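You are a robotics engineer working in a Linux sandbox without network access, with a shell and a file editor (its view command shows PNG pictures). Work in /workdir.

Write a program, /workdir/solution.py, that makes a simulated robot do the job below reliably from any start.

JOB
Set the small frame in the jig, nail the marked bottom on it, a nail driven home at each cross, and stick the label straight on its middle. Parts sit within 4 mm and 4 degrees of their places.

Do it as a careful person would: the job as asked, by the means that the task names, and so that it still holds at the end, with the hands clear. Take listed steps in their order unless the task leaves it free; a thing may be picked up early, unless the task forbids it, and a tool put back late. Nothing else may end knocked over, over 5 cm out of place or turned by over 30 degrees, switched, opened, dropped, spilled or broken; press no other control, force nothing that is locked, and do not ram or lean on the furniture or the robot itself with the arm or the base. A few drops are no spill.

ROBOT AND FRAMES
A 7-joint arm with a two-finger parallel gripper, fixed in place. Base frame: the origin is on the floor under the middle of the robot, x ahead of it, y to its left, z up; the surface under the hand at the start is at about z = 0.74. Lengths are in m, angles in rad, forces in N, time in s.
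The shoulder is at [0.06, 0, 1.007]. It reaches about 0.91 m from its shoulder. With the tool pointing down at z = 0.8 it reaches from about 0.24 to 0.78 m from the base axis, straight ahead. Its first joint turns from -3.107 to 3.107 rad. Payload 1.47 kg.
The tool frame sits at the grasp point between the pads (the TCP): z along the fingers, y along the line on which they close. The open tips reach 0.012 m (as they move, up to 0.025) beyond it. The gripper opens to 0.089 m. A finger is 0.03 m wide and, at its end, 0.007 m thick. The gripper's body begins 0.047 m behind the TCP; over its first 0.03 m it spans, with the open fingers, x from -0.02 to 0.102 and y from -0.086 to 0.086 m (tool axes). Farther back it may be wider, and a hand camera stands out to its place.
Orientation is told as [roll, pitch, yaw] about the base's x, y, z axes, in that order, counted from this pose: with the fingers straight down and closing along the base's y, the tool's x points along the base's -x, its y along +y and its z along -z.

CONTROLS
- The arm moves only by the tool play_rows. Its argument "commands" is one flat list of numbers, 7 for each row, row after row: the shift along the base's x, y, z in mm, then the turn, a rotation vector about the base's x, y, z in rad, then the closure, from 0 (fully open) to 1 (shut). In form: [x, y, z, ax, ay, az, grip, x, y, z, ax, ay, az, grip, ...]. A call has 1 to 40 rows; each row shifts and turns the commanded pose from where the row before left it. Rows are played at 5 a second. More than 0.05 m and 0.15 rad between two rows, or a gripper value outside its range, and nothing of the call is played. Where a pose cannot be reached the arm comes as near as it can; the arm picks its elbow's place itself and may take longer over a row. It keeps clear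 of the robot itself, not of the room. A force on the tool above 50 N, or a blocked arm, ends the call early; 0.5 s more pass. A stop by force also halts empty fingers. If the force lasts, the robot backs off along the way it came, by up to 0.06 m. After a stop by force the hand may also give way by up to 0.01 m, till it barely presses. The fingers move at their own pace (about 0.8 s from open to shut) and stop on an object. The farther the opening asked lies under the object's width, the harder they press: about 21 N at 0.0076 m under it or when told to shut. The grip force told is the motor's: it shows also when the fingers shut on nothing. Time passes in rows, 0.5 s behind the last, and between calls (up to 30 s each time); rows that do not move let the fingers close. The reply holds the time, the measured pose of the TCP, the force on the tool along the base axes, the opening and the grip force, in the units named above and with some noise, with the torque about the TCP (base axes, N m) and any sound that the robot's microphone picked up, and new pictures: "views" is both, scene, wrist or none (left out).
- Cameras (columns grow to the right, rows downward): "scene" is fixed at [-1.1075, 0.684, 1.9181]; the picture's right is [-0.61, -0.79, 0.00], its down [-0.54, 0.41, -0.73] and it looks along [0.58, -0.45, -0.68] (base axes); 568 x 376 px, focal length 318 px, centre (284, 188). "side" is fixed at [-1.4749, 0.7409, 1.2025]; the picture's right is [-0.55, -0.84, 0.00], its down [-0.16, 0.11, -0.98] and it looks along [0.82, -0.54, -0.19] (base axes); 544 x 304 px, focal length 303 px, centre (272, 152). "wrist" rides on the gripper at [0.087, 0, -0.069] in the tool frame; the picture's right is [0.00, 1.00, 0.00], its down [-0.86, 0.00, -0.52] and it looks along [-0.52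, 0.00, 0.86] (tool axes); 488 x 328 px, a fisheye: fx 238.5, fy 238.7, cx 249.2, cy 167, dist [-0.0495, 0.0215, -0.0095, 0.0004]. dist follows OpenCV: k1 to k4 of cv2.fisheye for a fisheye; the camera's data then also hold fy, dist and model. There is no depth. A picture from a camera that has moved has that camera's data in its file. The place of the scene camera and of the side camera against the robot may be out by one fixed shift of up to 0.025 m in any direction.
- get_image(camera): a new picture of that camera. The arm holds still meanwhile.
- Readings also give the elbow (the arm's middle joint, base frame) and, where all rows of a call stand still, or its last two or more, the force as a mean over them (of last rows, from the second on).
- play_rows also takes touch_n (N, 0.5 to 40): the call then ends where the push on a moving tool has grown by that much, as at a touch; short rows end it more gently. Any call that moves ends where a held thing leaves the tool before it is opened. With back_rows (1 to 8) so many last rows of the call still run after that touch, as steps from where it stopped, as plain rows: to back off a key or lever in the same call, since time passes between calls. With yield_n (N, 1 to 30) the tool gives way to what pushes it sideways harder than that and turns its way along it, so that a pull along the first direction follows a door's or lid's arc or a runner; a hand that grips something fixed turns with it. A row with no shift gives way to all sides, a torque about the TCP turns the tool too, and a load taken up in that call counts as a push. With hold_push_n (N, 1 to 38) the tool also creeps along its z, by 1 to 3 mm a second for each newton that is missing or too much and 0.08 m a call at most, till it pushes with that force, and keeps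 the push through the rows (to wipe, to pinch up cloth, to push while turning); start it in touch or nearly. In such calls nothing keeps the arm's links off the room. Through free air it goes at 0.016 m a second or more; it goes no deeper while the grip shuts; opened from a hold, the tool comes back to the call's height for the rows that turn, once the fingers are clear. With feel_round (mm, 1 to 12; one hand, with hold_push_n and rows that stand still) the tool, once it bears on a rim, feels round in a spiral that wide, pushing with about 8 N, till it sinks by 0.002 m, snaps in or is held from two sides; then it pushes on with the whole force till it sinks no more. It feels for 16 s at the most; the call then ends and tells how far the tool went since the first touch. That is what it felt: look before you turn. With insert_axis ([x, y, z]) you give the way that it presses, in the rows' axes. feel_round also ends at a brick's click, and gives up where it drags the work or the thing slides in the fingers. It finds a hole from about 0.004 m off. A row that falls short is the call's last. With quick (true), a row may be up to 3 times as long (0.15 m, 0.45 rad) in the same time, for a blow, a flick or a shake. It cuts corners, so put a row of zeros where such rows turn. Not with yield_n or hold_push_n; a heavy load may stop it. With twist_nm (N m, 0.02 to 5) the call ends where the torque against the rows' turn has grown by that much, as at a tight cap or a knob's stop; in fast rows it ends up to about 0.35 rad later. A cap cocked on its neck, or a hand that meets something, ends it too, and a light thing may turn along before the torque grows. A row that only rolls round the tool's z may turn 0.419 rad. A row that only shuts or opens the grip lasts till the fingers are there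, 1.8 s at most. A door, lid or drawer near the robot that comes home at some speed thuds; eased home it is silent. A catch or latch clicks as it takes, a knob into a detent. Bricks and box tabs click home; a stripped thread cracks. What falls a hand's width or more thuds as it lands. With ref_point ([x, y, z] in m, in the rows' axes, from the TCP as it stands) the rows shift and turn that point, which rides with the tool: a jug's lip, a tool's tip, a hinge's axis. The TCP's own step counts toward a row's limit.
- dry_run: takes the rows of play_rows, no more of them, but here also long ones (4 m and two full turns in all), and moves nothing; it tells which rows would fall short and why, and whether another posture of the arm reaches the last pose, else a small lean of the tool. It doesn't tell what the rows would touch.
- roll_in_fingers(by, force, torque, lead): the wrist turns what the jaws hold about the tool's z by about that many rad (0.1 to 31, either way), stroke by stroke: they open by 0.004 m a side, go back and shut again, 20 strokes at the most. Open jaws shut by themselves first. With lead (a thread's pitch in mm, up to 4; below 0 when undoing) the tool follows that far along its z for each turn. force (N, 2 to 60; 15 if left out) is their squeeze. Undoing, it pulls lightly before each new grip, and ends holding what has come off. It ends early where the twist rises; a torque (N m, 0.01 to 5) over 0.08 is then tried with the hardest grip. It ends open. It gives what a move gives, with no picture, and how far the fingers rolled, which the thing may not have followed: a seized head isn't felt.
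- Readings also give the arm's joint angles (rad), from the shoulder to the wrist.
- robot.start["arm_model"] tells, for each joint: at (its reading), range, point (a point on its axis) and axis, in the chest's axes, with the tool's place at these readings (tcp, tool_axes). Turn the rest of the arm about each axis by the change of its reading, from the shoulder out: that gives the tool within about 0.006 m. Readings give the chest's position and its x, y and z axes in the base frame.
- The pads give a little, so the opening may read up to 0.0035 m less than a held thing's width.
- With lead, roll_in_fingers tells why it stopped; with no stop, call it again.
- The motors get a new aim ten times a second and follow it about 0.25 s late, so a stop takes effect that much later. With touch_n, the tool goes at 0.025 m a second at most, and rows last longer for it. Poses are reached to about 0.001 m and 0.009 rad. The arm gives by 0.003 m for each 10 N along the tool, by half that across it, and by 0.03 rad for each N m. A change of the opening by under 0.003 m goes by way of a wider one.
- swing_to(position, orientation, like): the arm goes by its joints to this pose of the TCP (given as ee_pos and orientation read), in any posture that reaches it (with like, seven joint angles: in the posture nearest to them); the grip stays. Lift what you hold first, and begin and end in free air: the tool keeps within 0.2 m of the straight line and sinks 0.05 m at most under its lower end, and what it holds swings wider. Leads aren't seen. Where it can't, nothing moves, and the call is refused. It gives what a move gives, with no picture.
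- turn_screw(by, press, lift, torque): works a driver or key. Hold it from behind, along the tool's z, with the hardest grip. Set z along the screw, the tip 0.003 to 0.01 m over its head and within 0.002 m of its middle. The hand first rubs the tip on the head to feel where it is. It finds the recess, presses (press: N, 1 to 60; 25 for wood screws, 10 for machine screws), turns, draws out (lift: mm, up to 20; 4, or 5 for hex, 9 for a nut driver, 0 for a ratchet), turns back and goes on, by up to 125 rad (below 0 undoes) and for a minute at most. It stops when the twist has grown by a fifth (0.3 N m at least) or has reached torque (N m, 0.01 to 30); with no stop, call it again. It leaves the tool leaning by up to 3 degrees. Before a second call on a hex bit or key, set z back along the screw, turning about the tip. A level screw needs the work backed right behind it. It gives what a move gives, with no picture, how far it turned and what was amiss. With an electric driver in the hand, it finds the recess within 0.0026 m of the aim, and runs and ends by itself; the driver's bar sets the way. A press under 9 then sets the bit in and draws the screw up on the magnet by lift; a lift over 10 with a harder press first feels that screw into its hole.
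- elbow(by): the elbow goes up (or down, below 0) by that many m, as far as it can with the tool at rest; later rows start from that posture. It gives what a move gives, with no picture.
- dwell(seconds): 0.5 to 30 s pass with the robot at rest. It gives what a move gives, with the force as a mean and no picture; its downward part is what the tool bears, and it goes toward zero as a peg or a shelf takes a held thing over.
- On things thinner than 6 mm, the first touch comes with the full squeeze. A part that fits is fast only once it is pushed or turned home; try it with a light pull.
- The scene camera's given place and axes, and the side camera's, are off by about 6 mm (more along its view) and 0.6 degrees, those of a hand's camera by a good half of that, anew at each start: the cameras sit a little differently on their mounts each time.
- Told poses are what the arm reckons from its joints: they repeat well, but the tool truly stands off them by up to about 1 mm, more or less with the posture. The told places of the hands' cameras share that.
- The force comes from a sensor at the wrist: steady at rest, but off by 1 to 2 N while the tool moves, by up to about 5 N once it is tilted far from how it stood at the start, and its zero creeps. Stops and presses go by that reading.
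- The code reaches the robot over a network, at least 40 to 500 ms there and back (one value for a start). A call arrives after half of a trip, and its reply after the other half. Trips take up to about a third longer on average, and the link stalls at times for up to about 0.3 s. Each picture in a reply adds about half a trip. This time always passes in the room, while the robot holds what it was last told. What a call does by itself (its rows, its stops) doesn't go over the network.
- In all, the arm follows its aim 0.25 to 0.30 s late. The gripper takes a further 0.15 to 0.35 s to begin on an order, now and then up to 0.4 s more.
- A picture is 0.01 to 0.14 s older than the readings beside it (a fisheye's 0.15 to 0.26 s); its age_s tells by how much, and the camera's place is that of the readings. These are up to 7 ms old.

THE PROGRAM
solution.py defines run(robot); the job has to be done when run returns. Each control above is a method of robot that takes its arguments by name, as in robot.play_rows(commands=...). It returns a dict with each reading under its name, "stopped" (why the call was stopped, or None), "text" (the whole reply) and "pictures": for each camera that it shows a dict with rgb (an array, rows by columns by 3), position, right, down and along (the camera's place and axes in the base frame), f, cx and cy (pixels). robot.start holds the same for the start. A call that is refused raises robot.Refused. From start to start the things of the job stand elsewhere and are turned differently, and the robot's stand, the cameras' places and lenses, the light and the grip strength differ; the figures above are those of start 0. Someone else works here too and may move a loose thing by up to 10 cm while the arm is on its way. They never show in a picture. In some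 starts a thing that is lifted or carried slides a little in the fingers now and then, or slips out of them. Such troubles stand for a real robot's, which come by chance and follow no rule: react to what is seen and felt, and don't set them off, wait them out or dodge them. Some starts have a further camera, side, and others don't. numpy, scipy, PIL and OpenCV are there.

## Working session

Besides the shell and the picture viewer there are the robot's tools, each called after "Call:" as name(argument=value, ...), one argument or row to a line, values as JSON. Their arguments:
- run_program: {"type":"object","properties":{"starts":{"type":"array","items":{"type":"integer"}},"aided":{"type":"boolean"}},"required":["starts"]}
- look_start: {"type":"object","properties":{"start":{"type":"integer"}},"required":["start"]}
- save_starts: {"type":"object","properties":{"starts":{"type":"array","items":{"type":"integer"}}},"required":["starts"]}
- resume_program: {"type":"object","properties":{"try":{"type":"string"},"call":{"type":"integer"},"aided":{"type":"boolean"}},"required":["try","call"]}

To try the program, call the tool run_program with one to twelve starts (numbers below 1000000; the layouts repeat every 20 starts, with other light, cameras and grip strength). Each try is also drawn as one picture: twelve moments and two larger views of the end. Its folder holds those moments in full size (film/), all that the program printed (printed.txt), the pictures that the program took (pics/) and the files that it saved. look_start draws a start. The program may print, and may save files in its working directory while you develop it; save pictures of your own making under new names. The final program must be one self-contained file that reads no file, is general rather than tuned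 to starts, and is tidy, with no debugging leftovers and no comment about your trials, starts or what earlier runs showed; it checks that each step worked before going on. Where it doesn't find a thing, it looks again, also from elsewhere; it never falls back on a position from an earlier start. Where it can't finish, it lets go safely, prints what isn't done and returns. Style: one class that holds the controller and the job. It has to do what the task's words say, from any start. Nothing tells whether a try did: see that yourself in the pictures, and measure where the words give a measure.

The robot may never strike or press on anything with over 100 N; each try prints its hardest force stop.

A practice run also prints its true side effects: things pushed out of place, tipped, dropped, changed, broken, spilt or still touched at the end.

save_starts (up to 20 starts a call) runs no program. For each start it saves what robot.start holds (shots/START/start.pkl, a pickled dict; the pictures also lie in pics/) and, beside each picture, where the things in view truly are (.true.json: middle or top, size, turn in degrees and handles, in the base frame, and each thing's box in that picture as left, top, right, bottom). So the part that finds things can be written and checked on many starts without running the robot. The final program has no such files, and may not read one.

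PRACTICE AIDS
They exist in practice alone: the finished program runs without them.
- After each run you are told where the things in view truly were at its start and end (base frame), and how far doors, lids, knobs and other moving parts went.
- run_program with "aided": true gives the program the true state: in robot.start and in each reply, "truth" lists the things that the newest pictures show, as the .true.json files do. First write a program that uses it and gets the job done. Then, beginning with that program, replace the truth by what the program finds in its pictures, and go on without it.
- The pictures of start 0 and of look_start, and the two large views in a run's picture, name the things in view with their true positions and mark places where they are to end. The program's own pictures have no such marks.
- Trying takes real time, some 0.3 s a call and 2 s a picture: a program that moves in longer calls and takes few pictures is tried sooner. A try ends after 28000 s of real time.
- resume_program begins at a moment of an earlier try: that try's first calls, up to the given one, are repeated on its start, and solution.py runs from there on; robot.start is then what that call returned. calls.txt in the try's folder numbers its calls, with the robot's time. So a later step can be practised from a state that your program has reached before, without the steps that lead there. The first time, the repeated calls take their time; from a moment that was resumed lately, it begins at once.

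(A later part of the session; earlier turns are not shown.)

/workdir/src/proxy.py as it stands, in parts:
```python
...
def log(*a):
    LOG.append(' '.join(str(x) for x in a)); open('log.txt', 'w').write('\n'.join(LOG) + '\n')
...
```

```bash
cd /workdir && cat > dev/v.sh <<'E'
# v.sh RUN FROM TO: compact lines of a log
grep -v "   fit\|   search" /workdir/runs/$1*/log.txt | sed 's/ q\[.*\] stopped in row/ STOP/; s/: the force on the tool changed.*/ touch/; s/get_image//; s/<nail_bottom//; s/<fetch_stray_nail//; s/start_nail/sn/; s/drive_home/dh/' | cut -c1-${4:-110} | awk -v a=$2 -v b=$3 '($1+0>=a && $1+0<=b) || (/^RES/ && on) {print; on=1} ($1+0>b){on=0}'
E
bash dev/v.sh 086 146 166; echo; bash dev/v.sh 086 312 335; echo;  bash dev/v.sh 086 60 125
```

```text
146 sn t396 T(2.3,56.9,839.7) F(-1.1,-2.3,9.7) w3.1 g17
147 sn t397 T(2.4,56.9,839.7) F(-1.5,-2.6,10.5) w3.1 g17
148 sn t398 T(2.7,57.3,839.7) F(-2.3,-3.3,10.5) w3.1 g17
149 sn t399 T(3.2,57.1,839.5) F(-2.1,-2.6,10.1) w3.1 g17
150 sn t400 T(4.0,56.9,836.9) F(-1.7,-2.4,9.1) w3.1 g17
151 sn t401 T(4.0,57.0,836.9) F(-1.6,-1.7,8.5) w3.1 g17
152 sn t403 T(4.0,57.3,836.9) F(-0.7,-3.4,9.7) w3.1 g17
153 sn t404 T(4.0,57.3,836.8) F(-0.5,-2.8,10.9) w3.1 g17
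154 sn t405 T(4.0,57.3,836.8) F(-0.5,-2.7,10.9) w3.1 g16
155 sn t406 T(3.7,57.8,835.1) F(-0.1,-2.4,9.5) w3.1 g17
156 sn t407 T(3.7,57.8,835.0) F(-0.2,-2.2,9.1) w3.1 g17
157 sn t408 T(3.8,57.8,834.9) F(-0.4,-2.9,10.5) w3.1 g17
158 sn t410 T(3.5,58.2,834.0) F(0.4,-4.0,10.0) w3.1 g16
159 sn t415 T(3.4,58.0,833.4) F(0.3,-3.6,9.5) w3.1 g16
160 sn t417 T(3.4,57.9,833.4) F(-0.2,-1.8,5.3) w3.1 g17
161 sn t418 T(3.4,57.9,833.4) F(-0.4,-1.3,3.6) w3.1 g16
162 sn t419 T(3.4,58.0,833.3) F(-0.5,-2.5,2.9) w3.1 g17
163 sn t420 T(3.4,58.2,833.3) F(-0.6,-2.4,1.1) w3.1 g17
164 sn t421 T(3.4,58.2,833.3) F(-0.3,-1.6,1.9) w3.1 g17
RES   test 0.1 -1.4 2.1 clear 1.8
165 sn t422 T(3.5,58.4,840.2) F(-0.6,-0.2,-1.1) w2.7 g16
166 sn t424 T(3.4,15.1,840.1) F(-0.4,-0.5,-0.5) w2.7 g17

312 sn t619 T(85.2,58.4,839.7) F(-1.3,-2.2,10.5) w3.1 g17
313 sn t620 T(85.3,58.6,839.7) F(-1.3,-2.3,10.6) w3.1 g17
314 sn t621 T(85.4,58.5,837.6) F(-1.3,-2.2,9.1) w3.1 g17
315 sn t622 T(85.5,58.6,837.5) F(-1.4,-2.0,8.7) w3.1 g17
316 sn t623 T(85.5,58.6,837.4) F(-1.4,-1.9,8.5) w3.1 g17
317 sn t624 T(85.6,58.6,837.3) F(-1.3,-2.4,10.3) w3.1 g18
318 sn t626 T(85.5,58.7,837.1) F(-0.3,-2.9,10.3) w3.1 g17
319 sn t627 T(85.2,58.7,835.1) F(-0.4,-2.3,9.8) w3.1 g17
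320 sn t628 T(85.2,58.7,835.0) F(-0.5,-1.8,9.2) w3.1 g17
321 sn t629 T(85.2,58.7,834.9) F(-0.6,-1.7,9.0) w3.1 g17
322 sn t630 T(85.2,58.8,834.7) F(-0.3,-2.8,10.5) w3.1 g17
323 sn t632 T(85.2,58.8,834.6) F(-0.3,-2.6,10.4) w3.1 g17
324 sn t637 T(85.0,58.9,833.9) F(-0.3,-2.5,9.8) w3.1 g18
325 sn t638 T(85.0,59.0,833.9) F(-0.5,-2.7,6.9) w3.1 g16
326 sn t640 T(85.0,58.9,833.9) F(-1.0,-0.7,2.4) w3.1 g17
327 sn t641 T(85.3,59.0,833.9) F(-2.4,-1.8,1.0) w3.1 g18
328 sn t642 T(85.2,59.1,833.8) F(-1.7,-2.8,2.6) w3.1 g17
329 sn t643 T(85.2,59.1,833.8) F(-1.6,-2.8,2.6) w3.1 g17
RES   test -0.0 -3.2 3.1 clear 2.4
330 sn t644 T(85.7,58.9,833.8) F(-2.4,0.0,-0.0) w3.1 g16
331 sn t646 T(87.1,58.0,833.7) F(-0.1,0.3,1.1) w3.1 g17
332 sn t647 T(85.6,58.1,832.7) F(-0.1,0.2,1.2) w12.1 g0
333 sn t648 T(86.0,58.2,832.7) F(-0.6,0.1,0.2) w12.1 g0
334 sn t649 T(86.5,57.4,862.7) F(-0.4,0.2,-0.6) w12.1 g0
335 nail_bottom t650 T(86.6,57.5,862.7) F(-0.5,0.2,-0.6) w12.1 g0 n(71.9,60.4,805.0)t90z0.803
RES sn 44 calls t650 -> ok w12.1 g0 (71.9,60.4,805.0) t90 [0.803, 0.807] hand[-30.9  -4.5  50.8]

60 nail_bottom t279 T(-79.0,56.7,862.6) F(-0.1,-0.4,-0.2) w12.1 g0 n(-80.8,56.4,813.0)t4z0.8
RES sn 44 calls t279 -> ok w12.1 g0 (-80.8,56.4,813.0) t4 [0.8, 0.827] hand[-16.4  -1.1  46.8]
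61 dh t281 T(-80.8,57.4,860.9) F(-0.2,-0.1,-0.1) w12.1 g0 n(-80.8,56.4,813.0)t4z0.8
62 dh t283 T(-80.7,57.3,860.9) F(-0.0,-0.2,-0.2) w0.0 g16 n(-80.8,56.4,813.0)t4z0.8
63 dh t284 T(-80.8,57.4,860.9) F(-0.1,-0.1,-0.2) w0.0 g16 n(-80.8,56.4,813.0)t4z0.8
64 dh t285 T(-80.9,60.5,858.8) F(0.0,-0.0,-0.3) w0.0 g17 n(-80.8,56.4,813.0)t4z0.8
65 touch<dh t288 T(-81.0,60.4,851.5) F(-0.3,-0.1,0.6) w0.0 g16 STOP 11 touch
66 touch<dh t288 T(-81.0,60.4,851.6) F(-0.2,-0.1,0.4) w0.0 g16 n(-80.8,56.4,813.0)t4z0.8
67 dh t290 T(-81.0,60.1,851.4) F(0.0,0.0,2.3) w0.0 g16 n(-81.5,55.7,813.0)t4z0.8
68 dh t291 T(-81.2,60.3,851.1) F(0.2,-0.2,4.7) w0.0 g16 n(-81.5,55.7,813.0)t4z0.8
69 dh t293 T(-81.2,59.7,850.9) F(-0.3,0.5,8.7) w0.0 g16 n(-81.5,55.7,813.0)t4z0.8
70 dh t294 T(-81.5,60.1,850.5) F(0.3,0.2,13.1) w0.0 g17 n(-82.2,56.4,813.0)t5z0.8
71 dh t296 T(-81.3,60.8,849.6) F(0.3,-0.3,19.2) w0.0 g17 n(-81.5,57.1,812.0)t7z0.799
72 dh t297 T(-81.4,60.3,848.4) F(-0.3,1.2,22.4) w0.0 g17 n(-82.2,56.4,811.0)t6z0.798
73 dh t299 T(-81.7,60.8,848.0) F(0.7,-0.9,28.5) w0.0 g17 n(-81.5,57.1,811.0)t8z0.798
74 dh t300 T(-81.2,60.5,845.4) F(0.3,-0.7,31.7) w0.0 g17 n(-82.2,56.4,808.0)t8z0.795
75 dh t302 T(-81.4,60.2,843.7) F(0.6,-0.7,35.9) w0.0 g16 n(-81.5,55.7,807.0)t9z0.793
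76 dh t303 T(-81.4,59.9,842.4) F(0.0,-0.5,37.7) w0.0 g16 n(-81.5,55.7,805.0)t9z0.792
77 dh t305 T(-80.9,59.7,841.6) F(0.2,0.0,39.2) w0.0 g16 n(-81.5,55.7,804.0)t8z0.791
78 dh t306 T(-80.8,59.6,841.2) F(0.1,0.2,39.3) w0.0 g16 n(-81.5,55.7,804.0)t8z0.791
79 dh t307 T(-80.9,59.6,840.9) F(0.4,-0.3,40.6) w0.0 g16 n(-81.5,55.7,804.0)t9z0.79
80 dh t308 T(-81.0,59.5,840.5) F(0.3,-0.2,40.2) w0.0 g16 n(-81.5,55.7,803.0)t9z0.79
81 dh t310 T(-81.2,59.7,840.0) F(0.4,-0.3,40.7) w0.0 g16 n(-81.5,55.7,803.0)t9z0.79
82 dh t311 T(-81.1,59.6,839.6) F(0.3,-0.1,40.2) w0.0 g16 n(-81.5,55.7,803.0)t9z0.789
83 dh t312 T(-80.7,59.4,839.2) F(-1.1,0.7,39.3) w0.0 g16 n(-81.5,55.7,802.0)t8z0.789
84 dh t313 T(-80.8,59.5,838.8) F(-0.1,0.2,40.5) w0.0 g16 n(-81.5,55.7,802.0)t8z0.789
85 dh t314 T(-80.7,59.1,838.6) F(-0.1,0.3,40.2) w0.0 g16 n(-81.5,55.7,802.0)t8z0.788
86 dh t315 T(-80.7,59.1,838.2) F(0.2,-0.2,40.8) w0.0 g16 n(-81.5,55.7,801.0)t8z0.788
87 dh t317 T(-81.0,59.2,837.8) F(0.1,0.0,40.4) w0.0 g16 n(-81.5,55.7,801.0)t8z0.787
88 dh t318 T(-80.9,59.1,837.4) F(0.0,0.1,40.0) w0.0 g16 n(-81.5,55.7,800.0)t8z0.787
89 dh t319 T(-81.0,59.1,836.9) F(-0.0,0.2,39.8) w0.0 g16 n(-80.8,55.0,800.0)t8z0.787
90 dh t320 T(-80.9,59.0,836.5) F(-0.8,0.1,40.7) w0.0 g16 n(-80.8,55.0,800.0)t8z0.786
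91 dh t321 T(-80.8,58.6,836.4) F(-0.2,0.2,39.5) w0.0 g16 n(-80.8,55.0,799.0)t8z0.786
92 dh t322 T(-80.8,58.8,836.0) F(0.2,-0.2,40.8) w0.0 g16 n(-80.8,55.0,799.0)t8z0.786
93 dh t324 T(-80.7,58.8,835.5) F(0.1,-0.0,40.4) w0.0 g16 n(-80.8,55.0,799.0)t8z0.785
94 dh t325 T(-80.7,58.6,835.2) F(0.1,-0.0,40.0) w0.0 g16 n(-80.8,55.0,798.0)t8z0.785
95 dh t326 T(-80.6,58.7,834.9) F(0.0,0.1,39.8) w0.0 g16 n(-80.8,55.0,798.0)t8z0.785
96 dh t327 T(-80.6,58.7,834.5) F(0.3,-0.5,40.8) w0.0 g16 n(-80.8,55.0,797.0)t8z0.784
97 dh t328 T(-80.7,58.6,834.1) F(0.1,-0.3,40.4) w0.0 g16 n(-80.8,55.0,797.0)t8z0.784
98 dh t330 T(-80.7,58.4,833.8) F(0.1,-0.3,39.9) w0.0 g17 n(-80.8,55.0,797.0)t8z0.783
99 dh t331 T(-80.5,58.3,833.4) F(-1.2,1.7,38.7) w0.0 g16 n(-81.5,54.3,796.0)t7z0.783
100 dh t332 T(-80.5,58.5,832.9) F(0.4,-0.6,40.7) w0.0 g16 n(-80.8,55.0,796.0)t7z0.783
101 dh t333 T(-80.6,58.4,832.7) F(0.5,-0.9,40.9) w0.0 g16 n(-81.5,54.3,796.0)t8z0.782
102 dh t334 T(-80.6,58.4,832.4) F(0.4,-0.7,40.5) w0.0 g17 n(-81.5,54.3,795.0)t8z0.782
103 dh t335 T(-80.7,58.1,832.1) F(-1.0,1.6,38.9) w0.0 g16 n(-81.5,54.3,795.0)t7z0.782
104 dh t337 T(-80.7,58.2,831.6) F(0.7,-0.8,40.8) w0.0 g16 n(-81.5,54.3,794.0)t7z0.781
105 dh t338 T(-80.5,57.8,831.2) F(-0.7,0.7,40.3) w0.0 g16 n(-81.5,54.3,794.0)t7z0.781
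106 dh t339 T(-80.6,58.0,830.8) F(0.4,-0.8,40.9) w0.0 g16 n(-81.5,54.3,794.0)t7z0.78
107 dh t340 T(-80.6,57.9,830.2) F(0.5,-0.7,40.6) w0.0 g17 n(-81.5,54.3,793.0)t7z0.78
108 dh t341 T(-80.6,57.7,829.9) F(0.1,1.1,39.2) w0.0 g16 n(-81.5,54.3,793.0)t7z0.78
109 dh t342 T(-80.4,57.7,829.7) F(-0.7,1.2,40.0) w0.0 g16 n(-81.5,54.3,793.0)t7z0.779
110 dh t344 T(-80.5,57.9,829.3) F(0.8,-1.1,41.1) w0.0 g16 n(-81.5,54.3,792.0)t7z0.779
111 dh t345 T(-80.5,57.7,829.3) F(-0.8,1.2,39.4) w0.0 g16 n(-81.5,54.3,792.0)t6z0.779
112 dh t346 T(-80.4,57.8,829.2) F(-0.3,-0.9,41.1) w0.0 g16 n(-81.5,54.3,792.0)t6z0.779
113 dh t347 T(-80.5,57.9,829.2) F(0.9,-1.4,41.6) w0.0 g16 n(-81.5,54.3,792.0)t6z0.779
114 dh t348 T(-80.5,57.7,829.2) F(-0.9,1.7,39.3) w0.0 g16 n(-81.5,54.3,792.0)t6z0.779
115 dh t350 T(-80.5,57.9,829.3) F(-0.8,1.6,27.7) w0.0 g16 n(-81.5,54.3,792.0)t5z0.779
116 dh t353 T(-80.7,57.9,829.5) F(-0.8,2.4,16.5) w0.0 g16 n(-81.5,54.3,792.0)t5z0.779
117 dh t355 T(-80.7,57.9,829.9) F(-0.8,2.5,5.3) w0.0 g17 n(-80.8,53.6,792.0)t5z0.779
118 dh t356 T(-79.7,55.5,854.7) F(-0.4,0.0,-0.3) w0.0 g17
119 dh t357 T(-83.0,54.1,858.5) F(-0.5,-0.1,-0.3) w0.0 g16
120 dh t358 T(-80.3,54.1,858.4) F(-0.4,-0.1,-0.3) w0.0 g16
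121 touch<dh t362 T(-81.3,54.6,830.2) F(-0.4,-0.1,0.5) w0.0 g16 STOP 17 touch
122 touch<dh t363 T(-81.4,54.7,830.3) F(-0.3,-0.2,0.2) w0.0 g16 n(-80.8,53.6,792.0)t5z0.779
123 dh t364 T(-80.7,52.9,848.9) F(-0.2,-0.4,-0.6) w0.0 g16 n(-80.8,53.6,792.0)t5z0.779
124 nail_bottom t365 T(-81.0,54.0,850.4) F(-0.4,-0.2,-0.2) w0.0 g16
RES dh 64 calls t365 -> True w0.0 g16 None
125 take_nail t366 T(-81.0,54.0,850.4) F(-0.5,-0.2,-0.2) w12.1 g0
```

```bash
cd /workdir; ls; ls src dev; wc -l src/*.py; cat src/a_head.py
```

```text
__pycache__
build.sh
dev
pics
runs
shots
solution.py
src
start0
dev:
all.sh
base.py
blk.py
cal0.npy
crop.py
drop.py
edges.py
exp1.py
exp2.py
exp3.py
exp4.py
exp5.py
kin.py
l.sh
lab.py
labtest.py
labtest2.py
logs.sh
mont.py
o.png
off.py
ortho.py
seam.sh
seat.py
sh2.sh
show.sh
t1.py
t2.py
t3.py
t4.py
t5.py
t6.py
t7.py
t8.py
v.sh
vis.py

src:
a_head.py
b_geom.py
c_motion.py
d_parts.py
e_nails.py
proxy.py
t_collect.py
t_drop.py
t_dry.py
t_ladder.py
t_ladder0.py
t_lean.py
t_nails.py
t_parts.py
t_rec.py
t_rec0.py
t_seam.py
t_seam0.py
t_slip.py
t_stand.py
t_survey.py
t_x.py
   75 src/a_head.py
  241 src/b_geom.py
  232 src/c_motion.py
  166 src/d_parts.py
  219 src/e_nails.py
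   81 src/proxy.py
   17 src/t_collect.py
   22 src/t_drop.py
   19 src/t_dry.py
   19 src/t_ladder.py
   18 src/t_ladder0.py
   36 src/t_lean.py
   15 src/t_nails.py
    7 src/t_parts.py
   44 src/t_rec.py
   43 src/t_rec0.py
   41 src/t_seam.py
   40 src/t_seam0.py
   24 src/t_slip.py
   19 src/t_stand.py
    8 src/t_survey.py
    7 src/t_x.py
 1393 total
"""Nails the bottom of a small tray onto its frame in a jig, and labels it.

Lengths are in m, angles in rad, forces in N. A pose is a pair (position, axes), with the axes
as the columns of a matrix. A part's x runs along its long side and its y away from the robot.
"""
from types import SimpleNamespace

import cv2
import numpy as np
from scipy.optimize import least_squares
from scipy.spatial.transform import Rotation

UP = np.array([0.0, 0.0, 1.0])
TOOL_DOWN = np.diag([-1.0, 1.0, -1.0])
FULL_OPENING = 0.0888
FINGERTIP = 0.0252                          # how far nearly shut fingers reach beyond the TCP
STIFFNESS = 1450.0                          # N for each m that the arm is sent into a surface
SAG = 0.28                                  # how far it then slides outward, for each m
CAMERA_PLACE = np.array([0.087, 0.0, -0.069])
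CAMERA_AXES = np.array([[0.0, 1.0, 0.0], [-0.856, 0.0, -0.517], [-0.517, 0.0, 0.856]]).T
WARM, BRIGHT, PALE = np.array([[1.0, 0.0, -1.0], [1 / 3, 1 / 3, 1 / 3], [1.0, 1 / 3, -1 / 3]])


def rim_marks(x, y, band):
    """Pairs of rectangles (x0, x1, y0, y1), just inside and just outside each side of a part."""
    ends = [((s * (x - band), s * x, -y, y), (s * x, s * (x + band), -y, y)) for s in (1, -1)]
    sides = [((-x, x, s * (y - band), s * y), (-x, x, s * y, s * (y + band))) for s in (1, -1)]
    return ends + sides


POCKET = (0.1065, 0.062)                    # half the room between the jig's stops
STOP_HEIGHT = 0.0497
CROSSES = [(x, y) for y in (0.0545, -0.0545) for x in (-0.082, 0.0, 0.082)]
HOLES = [(x, y) for y in (0.02, -0.02) for x in (-0.042, 0.0, 0.042)]
NAIL_LENGTH = 0.0256
NAIL_RADIUS = 0.0012
HOLE_DEPTH = 0.009
NAIL_LEAN = 0.03
NAIL_SHEAR = 0.31
OFFSET = 0.003
NAIL_SLANT = 0.3                            # between a held nail and the fingers

# Each part: its boxes (x0, x1, y0, y1, z0, z1) about the middle of its top, the height of that
# top over the bench, and marks: the first rectangle of each pair has more of its colour.
JIG = SimpleNamespace(
    name="jig", pitch=0.002, height=0.012, colour=WARM, contrast=0.08, marks=rim_marks(0.14, 0.095, 0.02),
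    boxes=[(-0.14, 0.14, -0.0964, 0.0937, -0.012, 0),
           (-0.085, 0.085, 0.062, 0.082, 0, 0.0497), (-0.085, 0.085, -0.082, -0.062, 0, 0.0148),
           (0.1065, 0.1265, -0.0292, 0.0499, 0, 0.0497),
           (-0.1265, -0.1065, -0.0292, 0.0499, 0, 0.0497)])
FRAME = SimpleNamespace(
    name="frame", pitch=0.002, height=0.046, colour=PALE, contrast=0.12,
    marks=rim_marks(0.1055, 0.061, 0.012)
    + [(wall, (-0.06, 0.06, -0.02, 0.02)) for wall, _ in rim_marks(0.1055, 0.061, 0.012)],
    boxes=[(-0.1055, 0.1055, 0.049, 0.061, -0.046, 0), (-0.1055, 0.1055, -0.061, -0.049, -0.046, 0),
           (0.0935, 0.1055, -0.049, 0.049, -0.046, 0), (-0.1055, -0.0935, -0.049, 0.049, -0.046, 0)])
BOTTOM = SimpleNamespace(
    name="bottom", pitch=0.002, height=0.051, colour=PALE, contrast=0.15,
    marks=rim_marks(0.105, 0.0605, 0.012)
    + [((-0.06, 0.06, -0.02, 0.02), beside) for _, beside in rim_marks(0.105, 0.0605, 0.012)],
    boxes=[(-0.105, 0.105, -0.0605, 0.0605, -0.006, 0)])
BLOCK = SimpleNamespace(
    name="nail block", pitch=0.002, height=0.030, colour=PALE, contrast=0.15,
    marks=rim_marks(0.06, 0.035, 0.016), boxes=[(-0.06, 0.06, -0.035, 0.035, -0.030, 0)])
LABEL = SimpleNamespace(
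    name="label", pitch=0.002, height=0.0758, colour=BRIGHT, contrast=0.3,
    marks=rim_marks(0.035, 0.03, 0.012)
    + [((-0.03, 0.03, -0.025, 0.025), (-0.05, 0.05, 0.04, 0.1))],
    boxes=[(-0.035, 0.035, -0.03, 0.03, 0, 0)])
NAIL_MARKS = ([((x, x + 0.007, -0.00075, 0.00075), (x, x + 0.007, 0.002 * s, 0.004 * s))
               for x in (-0.0105, -0.0035, 0.0035) for s in (1, -1)]
              + [((0.004 * s, 0.012 * s, -0.002, 0.002), (0.014 * s, 0.02 * s, -0.002, 0.002))
                 for s in (1, -1)])
NAIL_ON_PALE = SimpleNamespace(pitch=0.0005, colour=-PALE, contrast=0.12, marks=NAIL_MARKS)
NAIL_ON_DARK = SimpleNamespace(pitch=0.0005, colour=-WARM, contrast=0.03, marks=NAIL_MARKS)
```

```bash
cd /workdir; cat src/c_motion.py; cat src/e_nails.py
```

```text
class Trouble(Exception):
    """A step of the job could not be done."""


class TrayJob:
    """The arm's controller and the steps of the job."""

    def __init__(self, robot):
        self.robot = robot
        self.reply = robot.start
        self.model = {key: np.array(value) for key, value in robot.start["arm_model"].items()}
        self.chest = np.array(robot.start["chest position"])
        self.shoulder = self.chest + self.model["point"][0]
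        self.aim = self.tool()
        self.closure = 0.0
        self.mount = np.zeros(6)
        self.bench = 0.74
        self.jig = None
        self.overview = []

    # Readings and moves

    def tool(self):
        axes = Rotation.from_euler("xyz", self.reply["orientation"]).as_matrix() @ TOOL_DOWN
        return np.array(self.reply["ee_pos"]), axes

    def force(self):
        return np.array(self.reply.get("mean force", self.reply["force"]))

    def opening(self):
        return self.reply["gripper_width"]

    def outward(self, point):
        """The heading from the shoulder to a point."""
        return heading(point - self.shoulder)

    def rows(self, poses, step):
        """The rows that lead from the commanded pose through these poses."""
        rows, (position, axes) = [], self.aim
        for pose in poses:
            shift, rotation = pose[0] - position, turn_between(axes, pose[1])
            count = int(max(np.linalg.norm(shift) / step, np.linalg.norm(rotation) / 0.14)) + 1
            rows += [[*(1000 * shift / count), *(rotation / count), self.closure]] * count
            position, axes = pose
        return rows

    def follow(self, poses, step=0.045, rest=0, **options):
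        """Moves through poses, then rests for some rows. Tells whether nothing stopped it."""
        rows = self.rows(poses, step) + [[0, 0, 0, 0, 0, 0, self.closure]] * rest
        for first in range(0, len(rows), 40):
            commands = [float(value) for row in rows[first:first + 40] for value in row]
            self.reply = self.robot.play_rows(commands=commands, **options)
            if self.reply["stopped"]:
                self.aim = self.tool()
                return False
        self.aim = poses[-1] if poses else self.aim
        return True

    def move(self, position, axes=None, **options):
        return self.follow([(position, self.aim[1] if axes is None else axes)], **options)

    def shift(self, by, **options):
        return self.move(self.aim[0] + by, **options)

    def rest(self, rows=3):
        self.follow([], rest=rows)

    def settle(self, position, axes=None, step=0.02):
        """Moves to a pose in free air and takes out what the arm is left off by."""
        axes = self.aim[1] if axes is None else axes
        self.move(position, axes, step=step, rest=2)
        if (np.linalg.norm(self.tool()[0] - position) > 0.0012
                or np.linalg.norm(turn_between(self.tool()[1], axes)) > 0.012):
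            self.aim = self.tool()
            self.move(position, axes, rest=2)
        if np.linalg.norm(self.tool()[0] - position) > 0.004:
            raise Trouble("the arm does not reach where it has to go")

    def travel(self, position, axes=None, height=0.15):
        """Goes up to a height over the bench, across, and down. The camera never turns inward."""
        axes = self.aim[1] if axes is None else axes
        self.aim = self.tool()
        here = self.aim[0]
        top = max(self.bench + height, min(here[2], position[2]))
        start, end = (np.r_[point[:2], max(point[2], top)] for point in (here, position))
        way = [(start, self.aim[1]), (end, axes), (position, axes)]
        if np.linalg.norm(turn_between(self.aim[1], axes)) > 2:
            way.insert(1, ((start + end) / 2, pointing_down(self.outward(end))))
        return self.follow(way, rest=2)

    def fingers(self, opening):
        """Sets the opening, and waits until the fingers are there or press on something."""
        self.closure = 1 - opening / FULL_OPENING
        self.rest(1)
        for _ in range(5):
            before = self.opening()
            self.rest(2)
            steady = abs(self.opening() - before) < 0.0006
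            if steady and (abs(self.opening() - opening) < 0.002 or self.reply["finger_force"] > 12):
                return

    def touch(self, by, force=1.5, step=0.001):
        """Moves slowly by this much at most. Tells whether the tool met something on the way."""
        met = not self.shift(by, step=step, touch_n=force)
        self.rest(2)
        return met

    def push(self):
        """The force on the tool, less what it read in free air."""
        return self.force() - self.unloaded

    def bear(self, push):
        """One step toward having the work push on the tool with this force."""
        more = np.clip(push - self.push(), -15, 8) * [0.5, 0.5, 1]
        sag = SAG * more[2] * level(self.outward(self.aim[0]))
        self.shift(-(more + sag) / STIFFNESS, step=0.002, rest=2)

    def feel_height(self, point, axes):
        """The height of the surface near a point, felt with the shut fingertips."""
        self.travel(point + (FINGERTIP + 0.007) * UP, axes, height=0.1)
        if not self.touch(-0.014 * UP):
            raise Trouble("a surface is not where it was seen")
        height = self.tool()[0][2] - FINGERTIP
        self.shift(0.02 * UP)
        return height

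    # Postures

    def joints_for(self, pose, joints):
        """Joint angles near the given ones that reach a pose, or None."""
        model = self.model
        for _ in range(40):
            origin, axes, pivots, hinges = self.chest, np.eye(3), [], []
            for point, axis, angle in zip(model["point"], model["axis"], joints - model["at"]):
                pivots.append(origin + axes @ point)
                hinges.append(axes @ axis)
                axes = axes @ turn(axis, angle)
                origin = pivots[-1] - axes @ point
            tcp = origin + axes @ model["tcp"]
            error = np.r_[pose[0] - tcp, 0.3 * turn_between(axes @ model["tool_axes"].T, pose[1])]
            if np.linalg.norm(error) < 0.001:
                return joints
            jacobian = np.vstack([np.cross(hinges, tcp - pivots).T, 0.3 * np.transpose(hinges)])
            change = jacobian.T @ np.linalg.solve(jacobian @ jacobian.T + 1e-4 * np.eye(6), error)
            joints = np.clip(joints + change / max(1, np.abs(change).max() / 0.3), *model["range"].T)
        return None

    def swing(self, pose, joints):
        angles = Rotation.from_matrix(pose[1] @ TOOL_DOWN).as_euler("xyz")
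        self.reply = self.robot.swing_to(position=pose[0].tolist(), orientation=angles.tolist(),
                                         like=joints.tolist())
        self.aim = self.tool()

    def stand_upright(self, yaw):
        """Swings, high over the bench, to the posture for working from above toward yaw."""
        self.move(np.r_[self.aim[0][:2], max(self.aim[0][2], self.bench + 0.2)])
        position = np.r_[(self.shoulder + 0.45 * level(yaw))[:2], self.bench + 0.3]
        pose = (position, pointing_down(yaw))
        self.swing(pose, self.joints_for(pose, np.array([yaw, 0, 0, 1.9, 0, 1.2, 0])))

    # Looking

    def look(self):
        picture = self.robot.get_image(camera="wrist")["pictures"]["wrist"]
        return make_view(picture, self.opening(), self.mount)

    def look_at(self, point, distance, yaw, pitch):
        """A picture with the point a little above its middle, clear of the fingers."""
        axes = pointing_down(yaw, pitch)
        self.travel(point - axes @ (CAMERA_AXES @ [0, -0.25 * distance, distance] + CAMERA_PLACE), axes)
        return self.look()

    def look_down_on(self, point, distance=0.38):
        pitch = np.clip(2.5 * (np.linalg.norm((point - self.shoulder)[:2]) - 0.47), 0.1, 0.7)
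        return self.look_at(point, distance, self.outward(point), pitch)

    def survey(self):
        """Pictures of the bench on both sides of the jig."""
        return [self.look_down_on(at(self.jig, x, y))
                for x, y in ((0.3, 0.03), (0, -0.03), (-0.28, -0.06))]

    def find_jig(self):
        """Finds the jig, and from views of it the bench's height and how the camera is mounted."""
        ahead = self.outward(self.aim[0])
        self.stand_upright(ahead)
        self.fingers(0)
        for yaw in ahead + np.array([0, 0.5, -0.5, -1.0, 1.0, 1.5, -1.5]):
            centre = np.r_[(self.shoulder + 0.5 * level(yaw))[:2], self.bench + JIG.height]
            self.jig = search([self.look_down_on(centre)], JIG, centre, 0.3, yaw - np.pi / 2, "xyzw", 0.55)
            if self.jig is None:
                continue
            away = heading(self.jig[1][:, 1])
            views = [self.look_at(at(self.jig, x, 0, 0.02), 0.27, away + side, pitch)
                     for x, side, pitch in ((0, 0, 0.45), (0.1, -1.0, 0.2), (0, -1.9, -0.2),
                                            (0, 0, -0.1), (0, 1.9, -0.2), (-0.1, 1.0, 0.2))]
            self.overview = self.survey()
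            pose, share, mount = fit(views + self.overview, JIG, self.jig, "xyzw",
                                     (10, 8, 6, 4, 3, 2, 1.5), self.mount)
            if share > 0.6:
                self.jig, self.mount, self.bench = pose, mount, pose[0][2] - JIG.height
                return
        raise Trouble("the jig was not found")

    def spot(self, views, part, near, reach, raised=0.0):
        """The level pose of a part that the views show near a point, or None."""
        centre = np.r_[near[:2], self.bench + part.height + raised]
        return search(views, part, centre, reach, heading(self.jig[1][:, 0]), "xyzw")

    def still_lies(self, part, pose):
        """Whether a look from where the hand stands shows a part at this pose."""
        seen, share, _ = fit([self.look()], part, pose, "xyzw")
        return share > 0.7 and np.linalg.norm((seen[0] - pose[0])[:2]) < 0.004

    def locate(self, part, near=None, raised=0.0):
        """Looks at a part from two sides, and searches the bench if it is not where expected."""
        for attempt in range(3):
            if near is None or attempt:
                if attempt:
                    self.overview = self.survey()
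                rough = self.spot(self.overview, part, self.jig[0], 0.55)
                if rough is None:
                    continue
                near, raised = rough[0], 0.0
            target = np.r_[near[:2], self.bench + part.height + raised]
            across = level(self.outward(near) + np.pi / 2)
            views = [self.look_down_on(target + side * across, 0.22) for side in (0.06, -0.06)]
            pose = self.spot(views, part, near, 0.11, raised)
            if pose is not None:
                return fit(views, part, pose, "xyzuvw", (3, 2, 1.5))[0]
        raise Trouble(f"the {part.name} was not found")

    # The nails

    def nail_bottom(self):
        self.find_block()
        holes = list(HOLES)
        for x, y in CROSSES:
            cross = at(self.bottom, x, y)
            for _ in range(8):
                grip = self.take_nail(holes.pop(0)) if holes else self.fetch_stray_nail()
                head = None if grip is None else self.start_nail(cross, grip)
                if head is not None and self.drive_home(cross, head):
                    break
            else:
                raise Trouble("a cross has no nail")

    def find_block(self):
        block = self.locate(BLOCK)
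        views = [self.look_at(at(block, z=0.01), 0.19, self.outward(block[0]) + side, 0.1)
                 for side in (1.2, -1.2)]
        self.block = fit(views, BLOCK, block, "xyzw", (3, 2, 1.5))[0]

    def upright(self):
        """The axes of a standing nail, and of the tool that presses on it."""
        return pointing_down(heading(self.jig[1][:, 0]))

    @staticmethod
    def nail_grip(head):
        """The pose of a held nail's point in the tool's, with its head at this place."""
        axes = turn([0, 1, 0], -NAIL_SLANT)
        return head + NAIL_LENGTH * axes[:, 2], axes

    def holds_nail(self):
        return 0.0022 < self.opening() < 0.0045

    def take_nail(self, hole):
        """Draws the nail from a hole of the block. Returns the grip on it, or None."""
        grip = self.nail_grip(np.array([-0.007, 0, FINGERTIP - 0.0127]))
        self.fingers(0.012)
        for _ in range(3):
            position, axes = self.carrying((at(self.block, *hole, -HOLE_DEPTH), self.upright()), grip)
            self.travel(position + 0.04 * UP, axes, height=0.12)
            if self.still_lies(BLOCK, self.block):
                break
            self.find_block()
        else:
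            raise Trouble("the nail block is not where it was seen")
        self.settle(position)
        self.fingers(0)
        self.shift(0.015 * UP, step=0.005)
        return grip if self.holds_nail() else None

    def start_nail(self, cross, grip):
        """Presses the held nail into the wood and lets go. Returns where its head stands, or None.

        A push toward the far stop lays the shank against a pad, so that the nail slides less easily.
        """
        along, away, _ = self.jig[1].T
        point = cross - 0.001 * away
        pose = self.carrying((point + 0.012 * UP, turn(along, -NAIL_LEAN) @ self.upright()), grip)
        self.travel(*pose, height=0.122)
        self.settle(*pose)
        self.unloaded = self.force()
        if not (self.holds_nail() and self.touch(-0.02 * UP)):
            return None

        def held():
            position, axes = combine(self.tool(), grip)
            return position + axes[:, 2] * (point - position)[2] / axes[2, 2]

        def press(down, aside):
            keep = (self.push() - STIFFNESS * (point - held())) @ along
            self.bear(down * UP - aside * away + keep * along)

        for _ in range(70):
            down = self.push()[2]
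            clear = at(self.tool(), -0.015, 0, FINGERTIP)[2] - cross[2]
            if down > 13 or clear < 0.0025 or not self.holds_nail():
                break
            press(down + (1.9 if down < 6.5 else 0.75), min(NAIL_SHEAR * down, 3.3) * (down > 4))
        self.rest(25)
        before = held()
        for down in (6, 3, 2.5, 2.5, 2.5):
            press(down, 2.3)
        stands = abs((held() - before) @ away) < 0.002 and self.push() @ away < -1.5
        log("RES   test", f"{(held() - before) @ away * 1e3:.1f} {self.push() @ away:.1f} {self.push()[2]:.1f} clear {clear*1e3:.1f}")
        if not self.holds_nail():
            return None
        if stands:
            press(2.5, 0)
            press(2.5, 0)
        else:
            self.shift(0.008 * UP)
            self.travel(self.tool()[0] + (self.bottom[0] - cross) * 0.8, height=0.1)
        head = held() + NAIL_LENGTH * (UP + NAIL_LEAN * away)
        self.fingers(0.012)
        self.shift(0.03 * UP, step=0.01)
        return head if stands else None

    def drive_home(self, cross, head):
        """Presses a standing nail in with a fingertip until its head lies on the wood.

        Tells whether a nail stood there.
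        """
        away, axes = self.jig[1][:, 1], self.upright()
        self.travel(head + (FINGERTIP + 0.006) * UP, axes, height=0.1)
        self.fingers(0)
        for attempt, side in enumerate((1, -1, 1, -1)):
            self.settle(head + side * OFFSET * away + (FINGERTIP + 0.004) * UP)
            self.unloaded = self.force()
            if not self.touch(-(0.032 if attempt else 0.012) * UP, step=0.002 if attempt else 0.001):
                return False
            heights = [self.tool()[0][2] - FINGERTIP]
            if heights[0] < cross[2] + 0.0016:
                self.shift(0.02 * UP)
                return True
            while len(heights) < 12 or len(heights) < 80 and heights[-5] - heights[-1] > 0.0002:
                self.bear(min(3 * len(heights) ** 1.2, 41) * UP)
                heights.append(self.tool()[0][2] - FINGERTIP)
            for _ in range(3):
                self.bear(np.zeros(3))
            self.shift(0.03 * UP)
        raise Trouble("a nail does not go home")

    # A nail that has fallen

    def height_at(self, point):
        """The height of the uppermost known surface at a point's place."""
        tops = [self.bench]
        for part, pose in ((JIG, self.jig), (BOTTOM, self.bottom), (BLOCK, self.block)):
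            x, y, _ = within(pose, point)
            tops += [pose[0][2] + top for x0, x1, y0, y1, _, top in part.boxes
                     if x0 < x < x1 and y0 < y < y1]
        return max(tops)

    def stray_nails(self):
        """Looks over the work. Yields the model and the middle of what may be a lying nail."""
        away = heading(self.jig[1][:, 1])
        places = (self.block[0], (self.block[0] + self.jig[0]) / 2, self.bottom[0])
        views = [self.look_at(place, 0.23, away, 0.2) for place in places]
        for model, centre, reach in (
                (NAIL_ON_PALE, self.bottom[0], 0.12), (NAIL_ON_PALE, self.block[0], 0.07),
                (NAIL_ON_DARK, np.r_[places[1][:2], self.bench] + 0.09 * self.jig[1][:, 0], 0.19),
                (NAIL_ON_DARK, self.jig[0], 0.17), (NAIL_ON_DARK, at(self.jig, z=STOP_HEIGHT), 0.14)):
            for nail in candidates(views, model, centre + NAIL_RADIUS * UP, reach, away, 16):
                if all(abs(self.height_at(at(nail, 0, y)) - centre[2]) < 0.001 for y in (-0.003, 0.003)):
                    yield model, nail[0]

    def fetch_stray_nail(self):
        """Finds a lying nail and takes it up point downward. Returns the grip on it, or None."""
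        self.fingers(0)
        for model, place in self.stray_nails():
            for guess in (1, -1, 1, -1):
                views = [self.look_at(place, 0.18, self.outward(place) + side, 0.2) for side in (-0.8, 0.8)]
                nail = lying_nail(views, model, place)
                log("RES   stray", self.robot.rel(place)[0], nail and self.robot.rel(nail[0])[0])
                if nail is None:
                    break
                place = nail[0]
                grip = self.lift_by_head(place, guess * nail[1][:, 0])
                if grip is not None:
                    return self.regrip_at_edge(grip)
        return None

    def lift_by_head(self, middle, toward_head):
        """Pinches a lying nail's head with the very tips of the fingers. Returns the grip, or None."""
        camera = toward_head * np.sign(toward_head @ level(self.outward(middle)))
        position = middle + 0.005 * toward_head + (FINGERTIP - NAIL_RADIUS) * UP
        self.fingers(0.009)
        self.travel(position + 0.02 * UP, pointing_down(heading(camera)))
        self.settle(position + 0.005 * UP)
        self.unloaded = self.force()
        self.touch(-0.009 * UP)
        for _ in range(3):
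            self.bear(2.5 * UP)
        self.fingers(0)
        grip = relative(self.tool(), (middle, pointing_down(heading(toward_head))))
        if self.holds_nail():
            self.shift(0.005 * UP, step=0.002, rest=3)
        if not self.holds_nail():
            self.fingers(0.009)
            self.shift(0.02 * UP)
            self.fingers(0)
            return None
        return grip

    def regrip_at_edge(self, grip):
        """Lays the nail with its head over the bottom's end, grips it well there and swings it down."""
        along, axes = self.jig[1][:, 0], self.upright()
        edge = at(self.bottom, BOTTOM.boxes[0][1], -0.049)
        head = edge + 0.007 * along + 0.001 * UP
        position, holding = self.carrying((head - NAIL_LENGTH / 2 * along, axes), grip)
        self.travel(position + 0.008 * UP, holding, height=0.11)
        self.settle(position + 0.005 * UP)
        if not self.holds_nail():
            return None
        self.touch(-0.009 * UP)
        self.fingers(0.009)
        self.shift(0.008 * UP)

        held = np.array([-0.0095, 0, FINGERTIP - 0.012])

        def head_at(point, pitch):
            pitched = axes @ turn([0, 1, 0], pitch)
            return point - pitched @ held, pitched

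        self.travel(*head_at(head + 0.025 * UP, 0), height=0.11)
        self.settle(*head_at(head + 0.015 * UP, 0))
        self.settle(*head_at(head, 0), step=0.005)
        self.fingers(0)
        self.shift(0.01 * UP, step=0.005)
        if not self.holds_nail():
            return None
        self.follow([head_at(edge + 0.025 * along + 0.035 * UP, 0.9),
                     head_at(edge + 0.025 * along + 0.015 * UP, 0.9)], step=0.01)
        self.follow([head_at(edge + 0.012 * along + 0.016 * UP, 0.7),
                     head_at(edge + 0.0013 * along + 0.016 * UP, NAIL_SLANT)], step=0.001, rest=2)
        self.shift(0.005 * along + 0.005 * UP)
        return self.nail_grip(held) if self.holds_nail() else None
```

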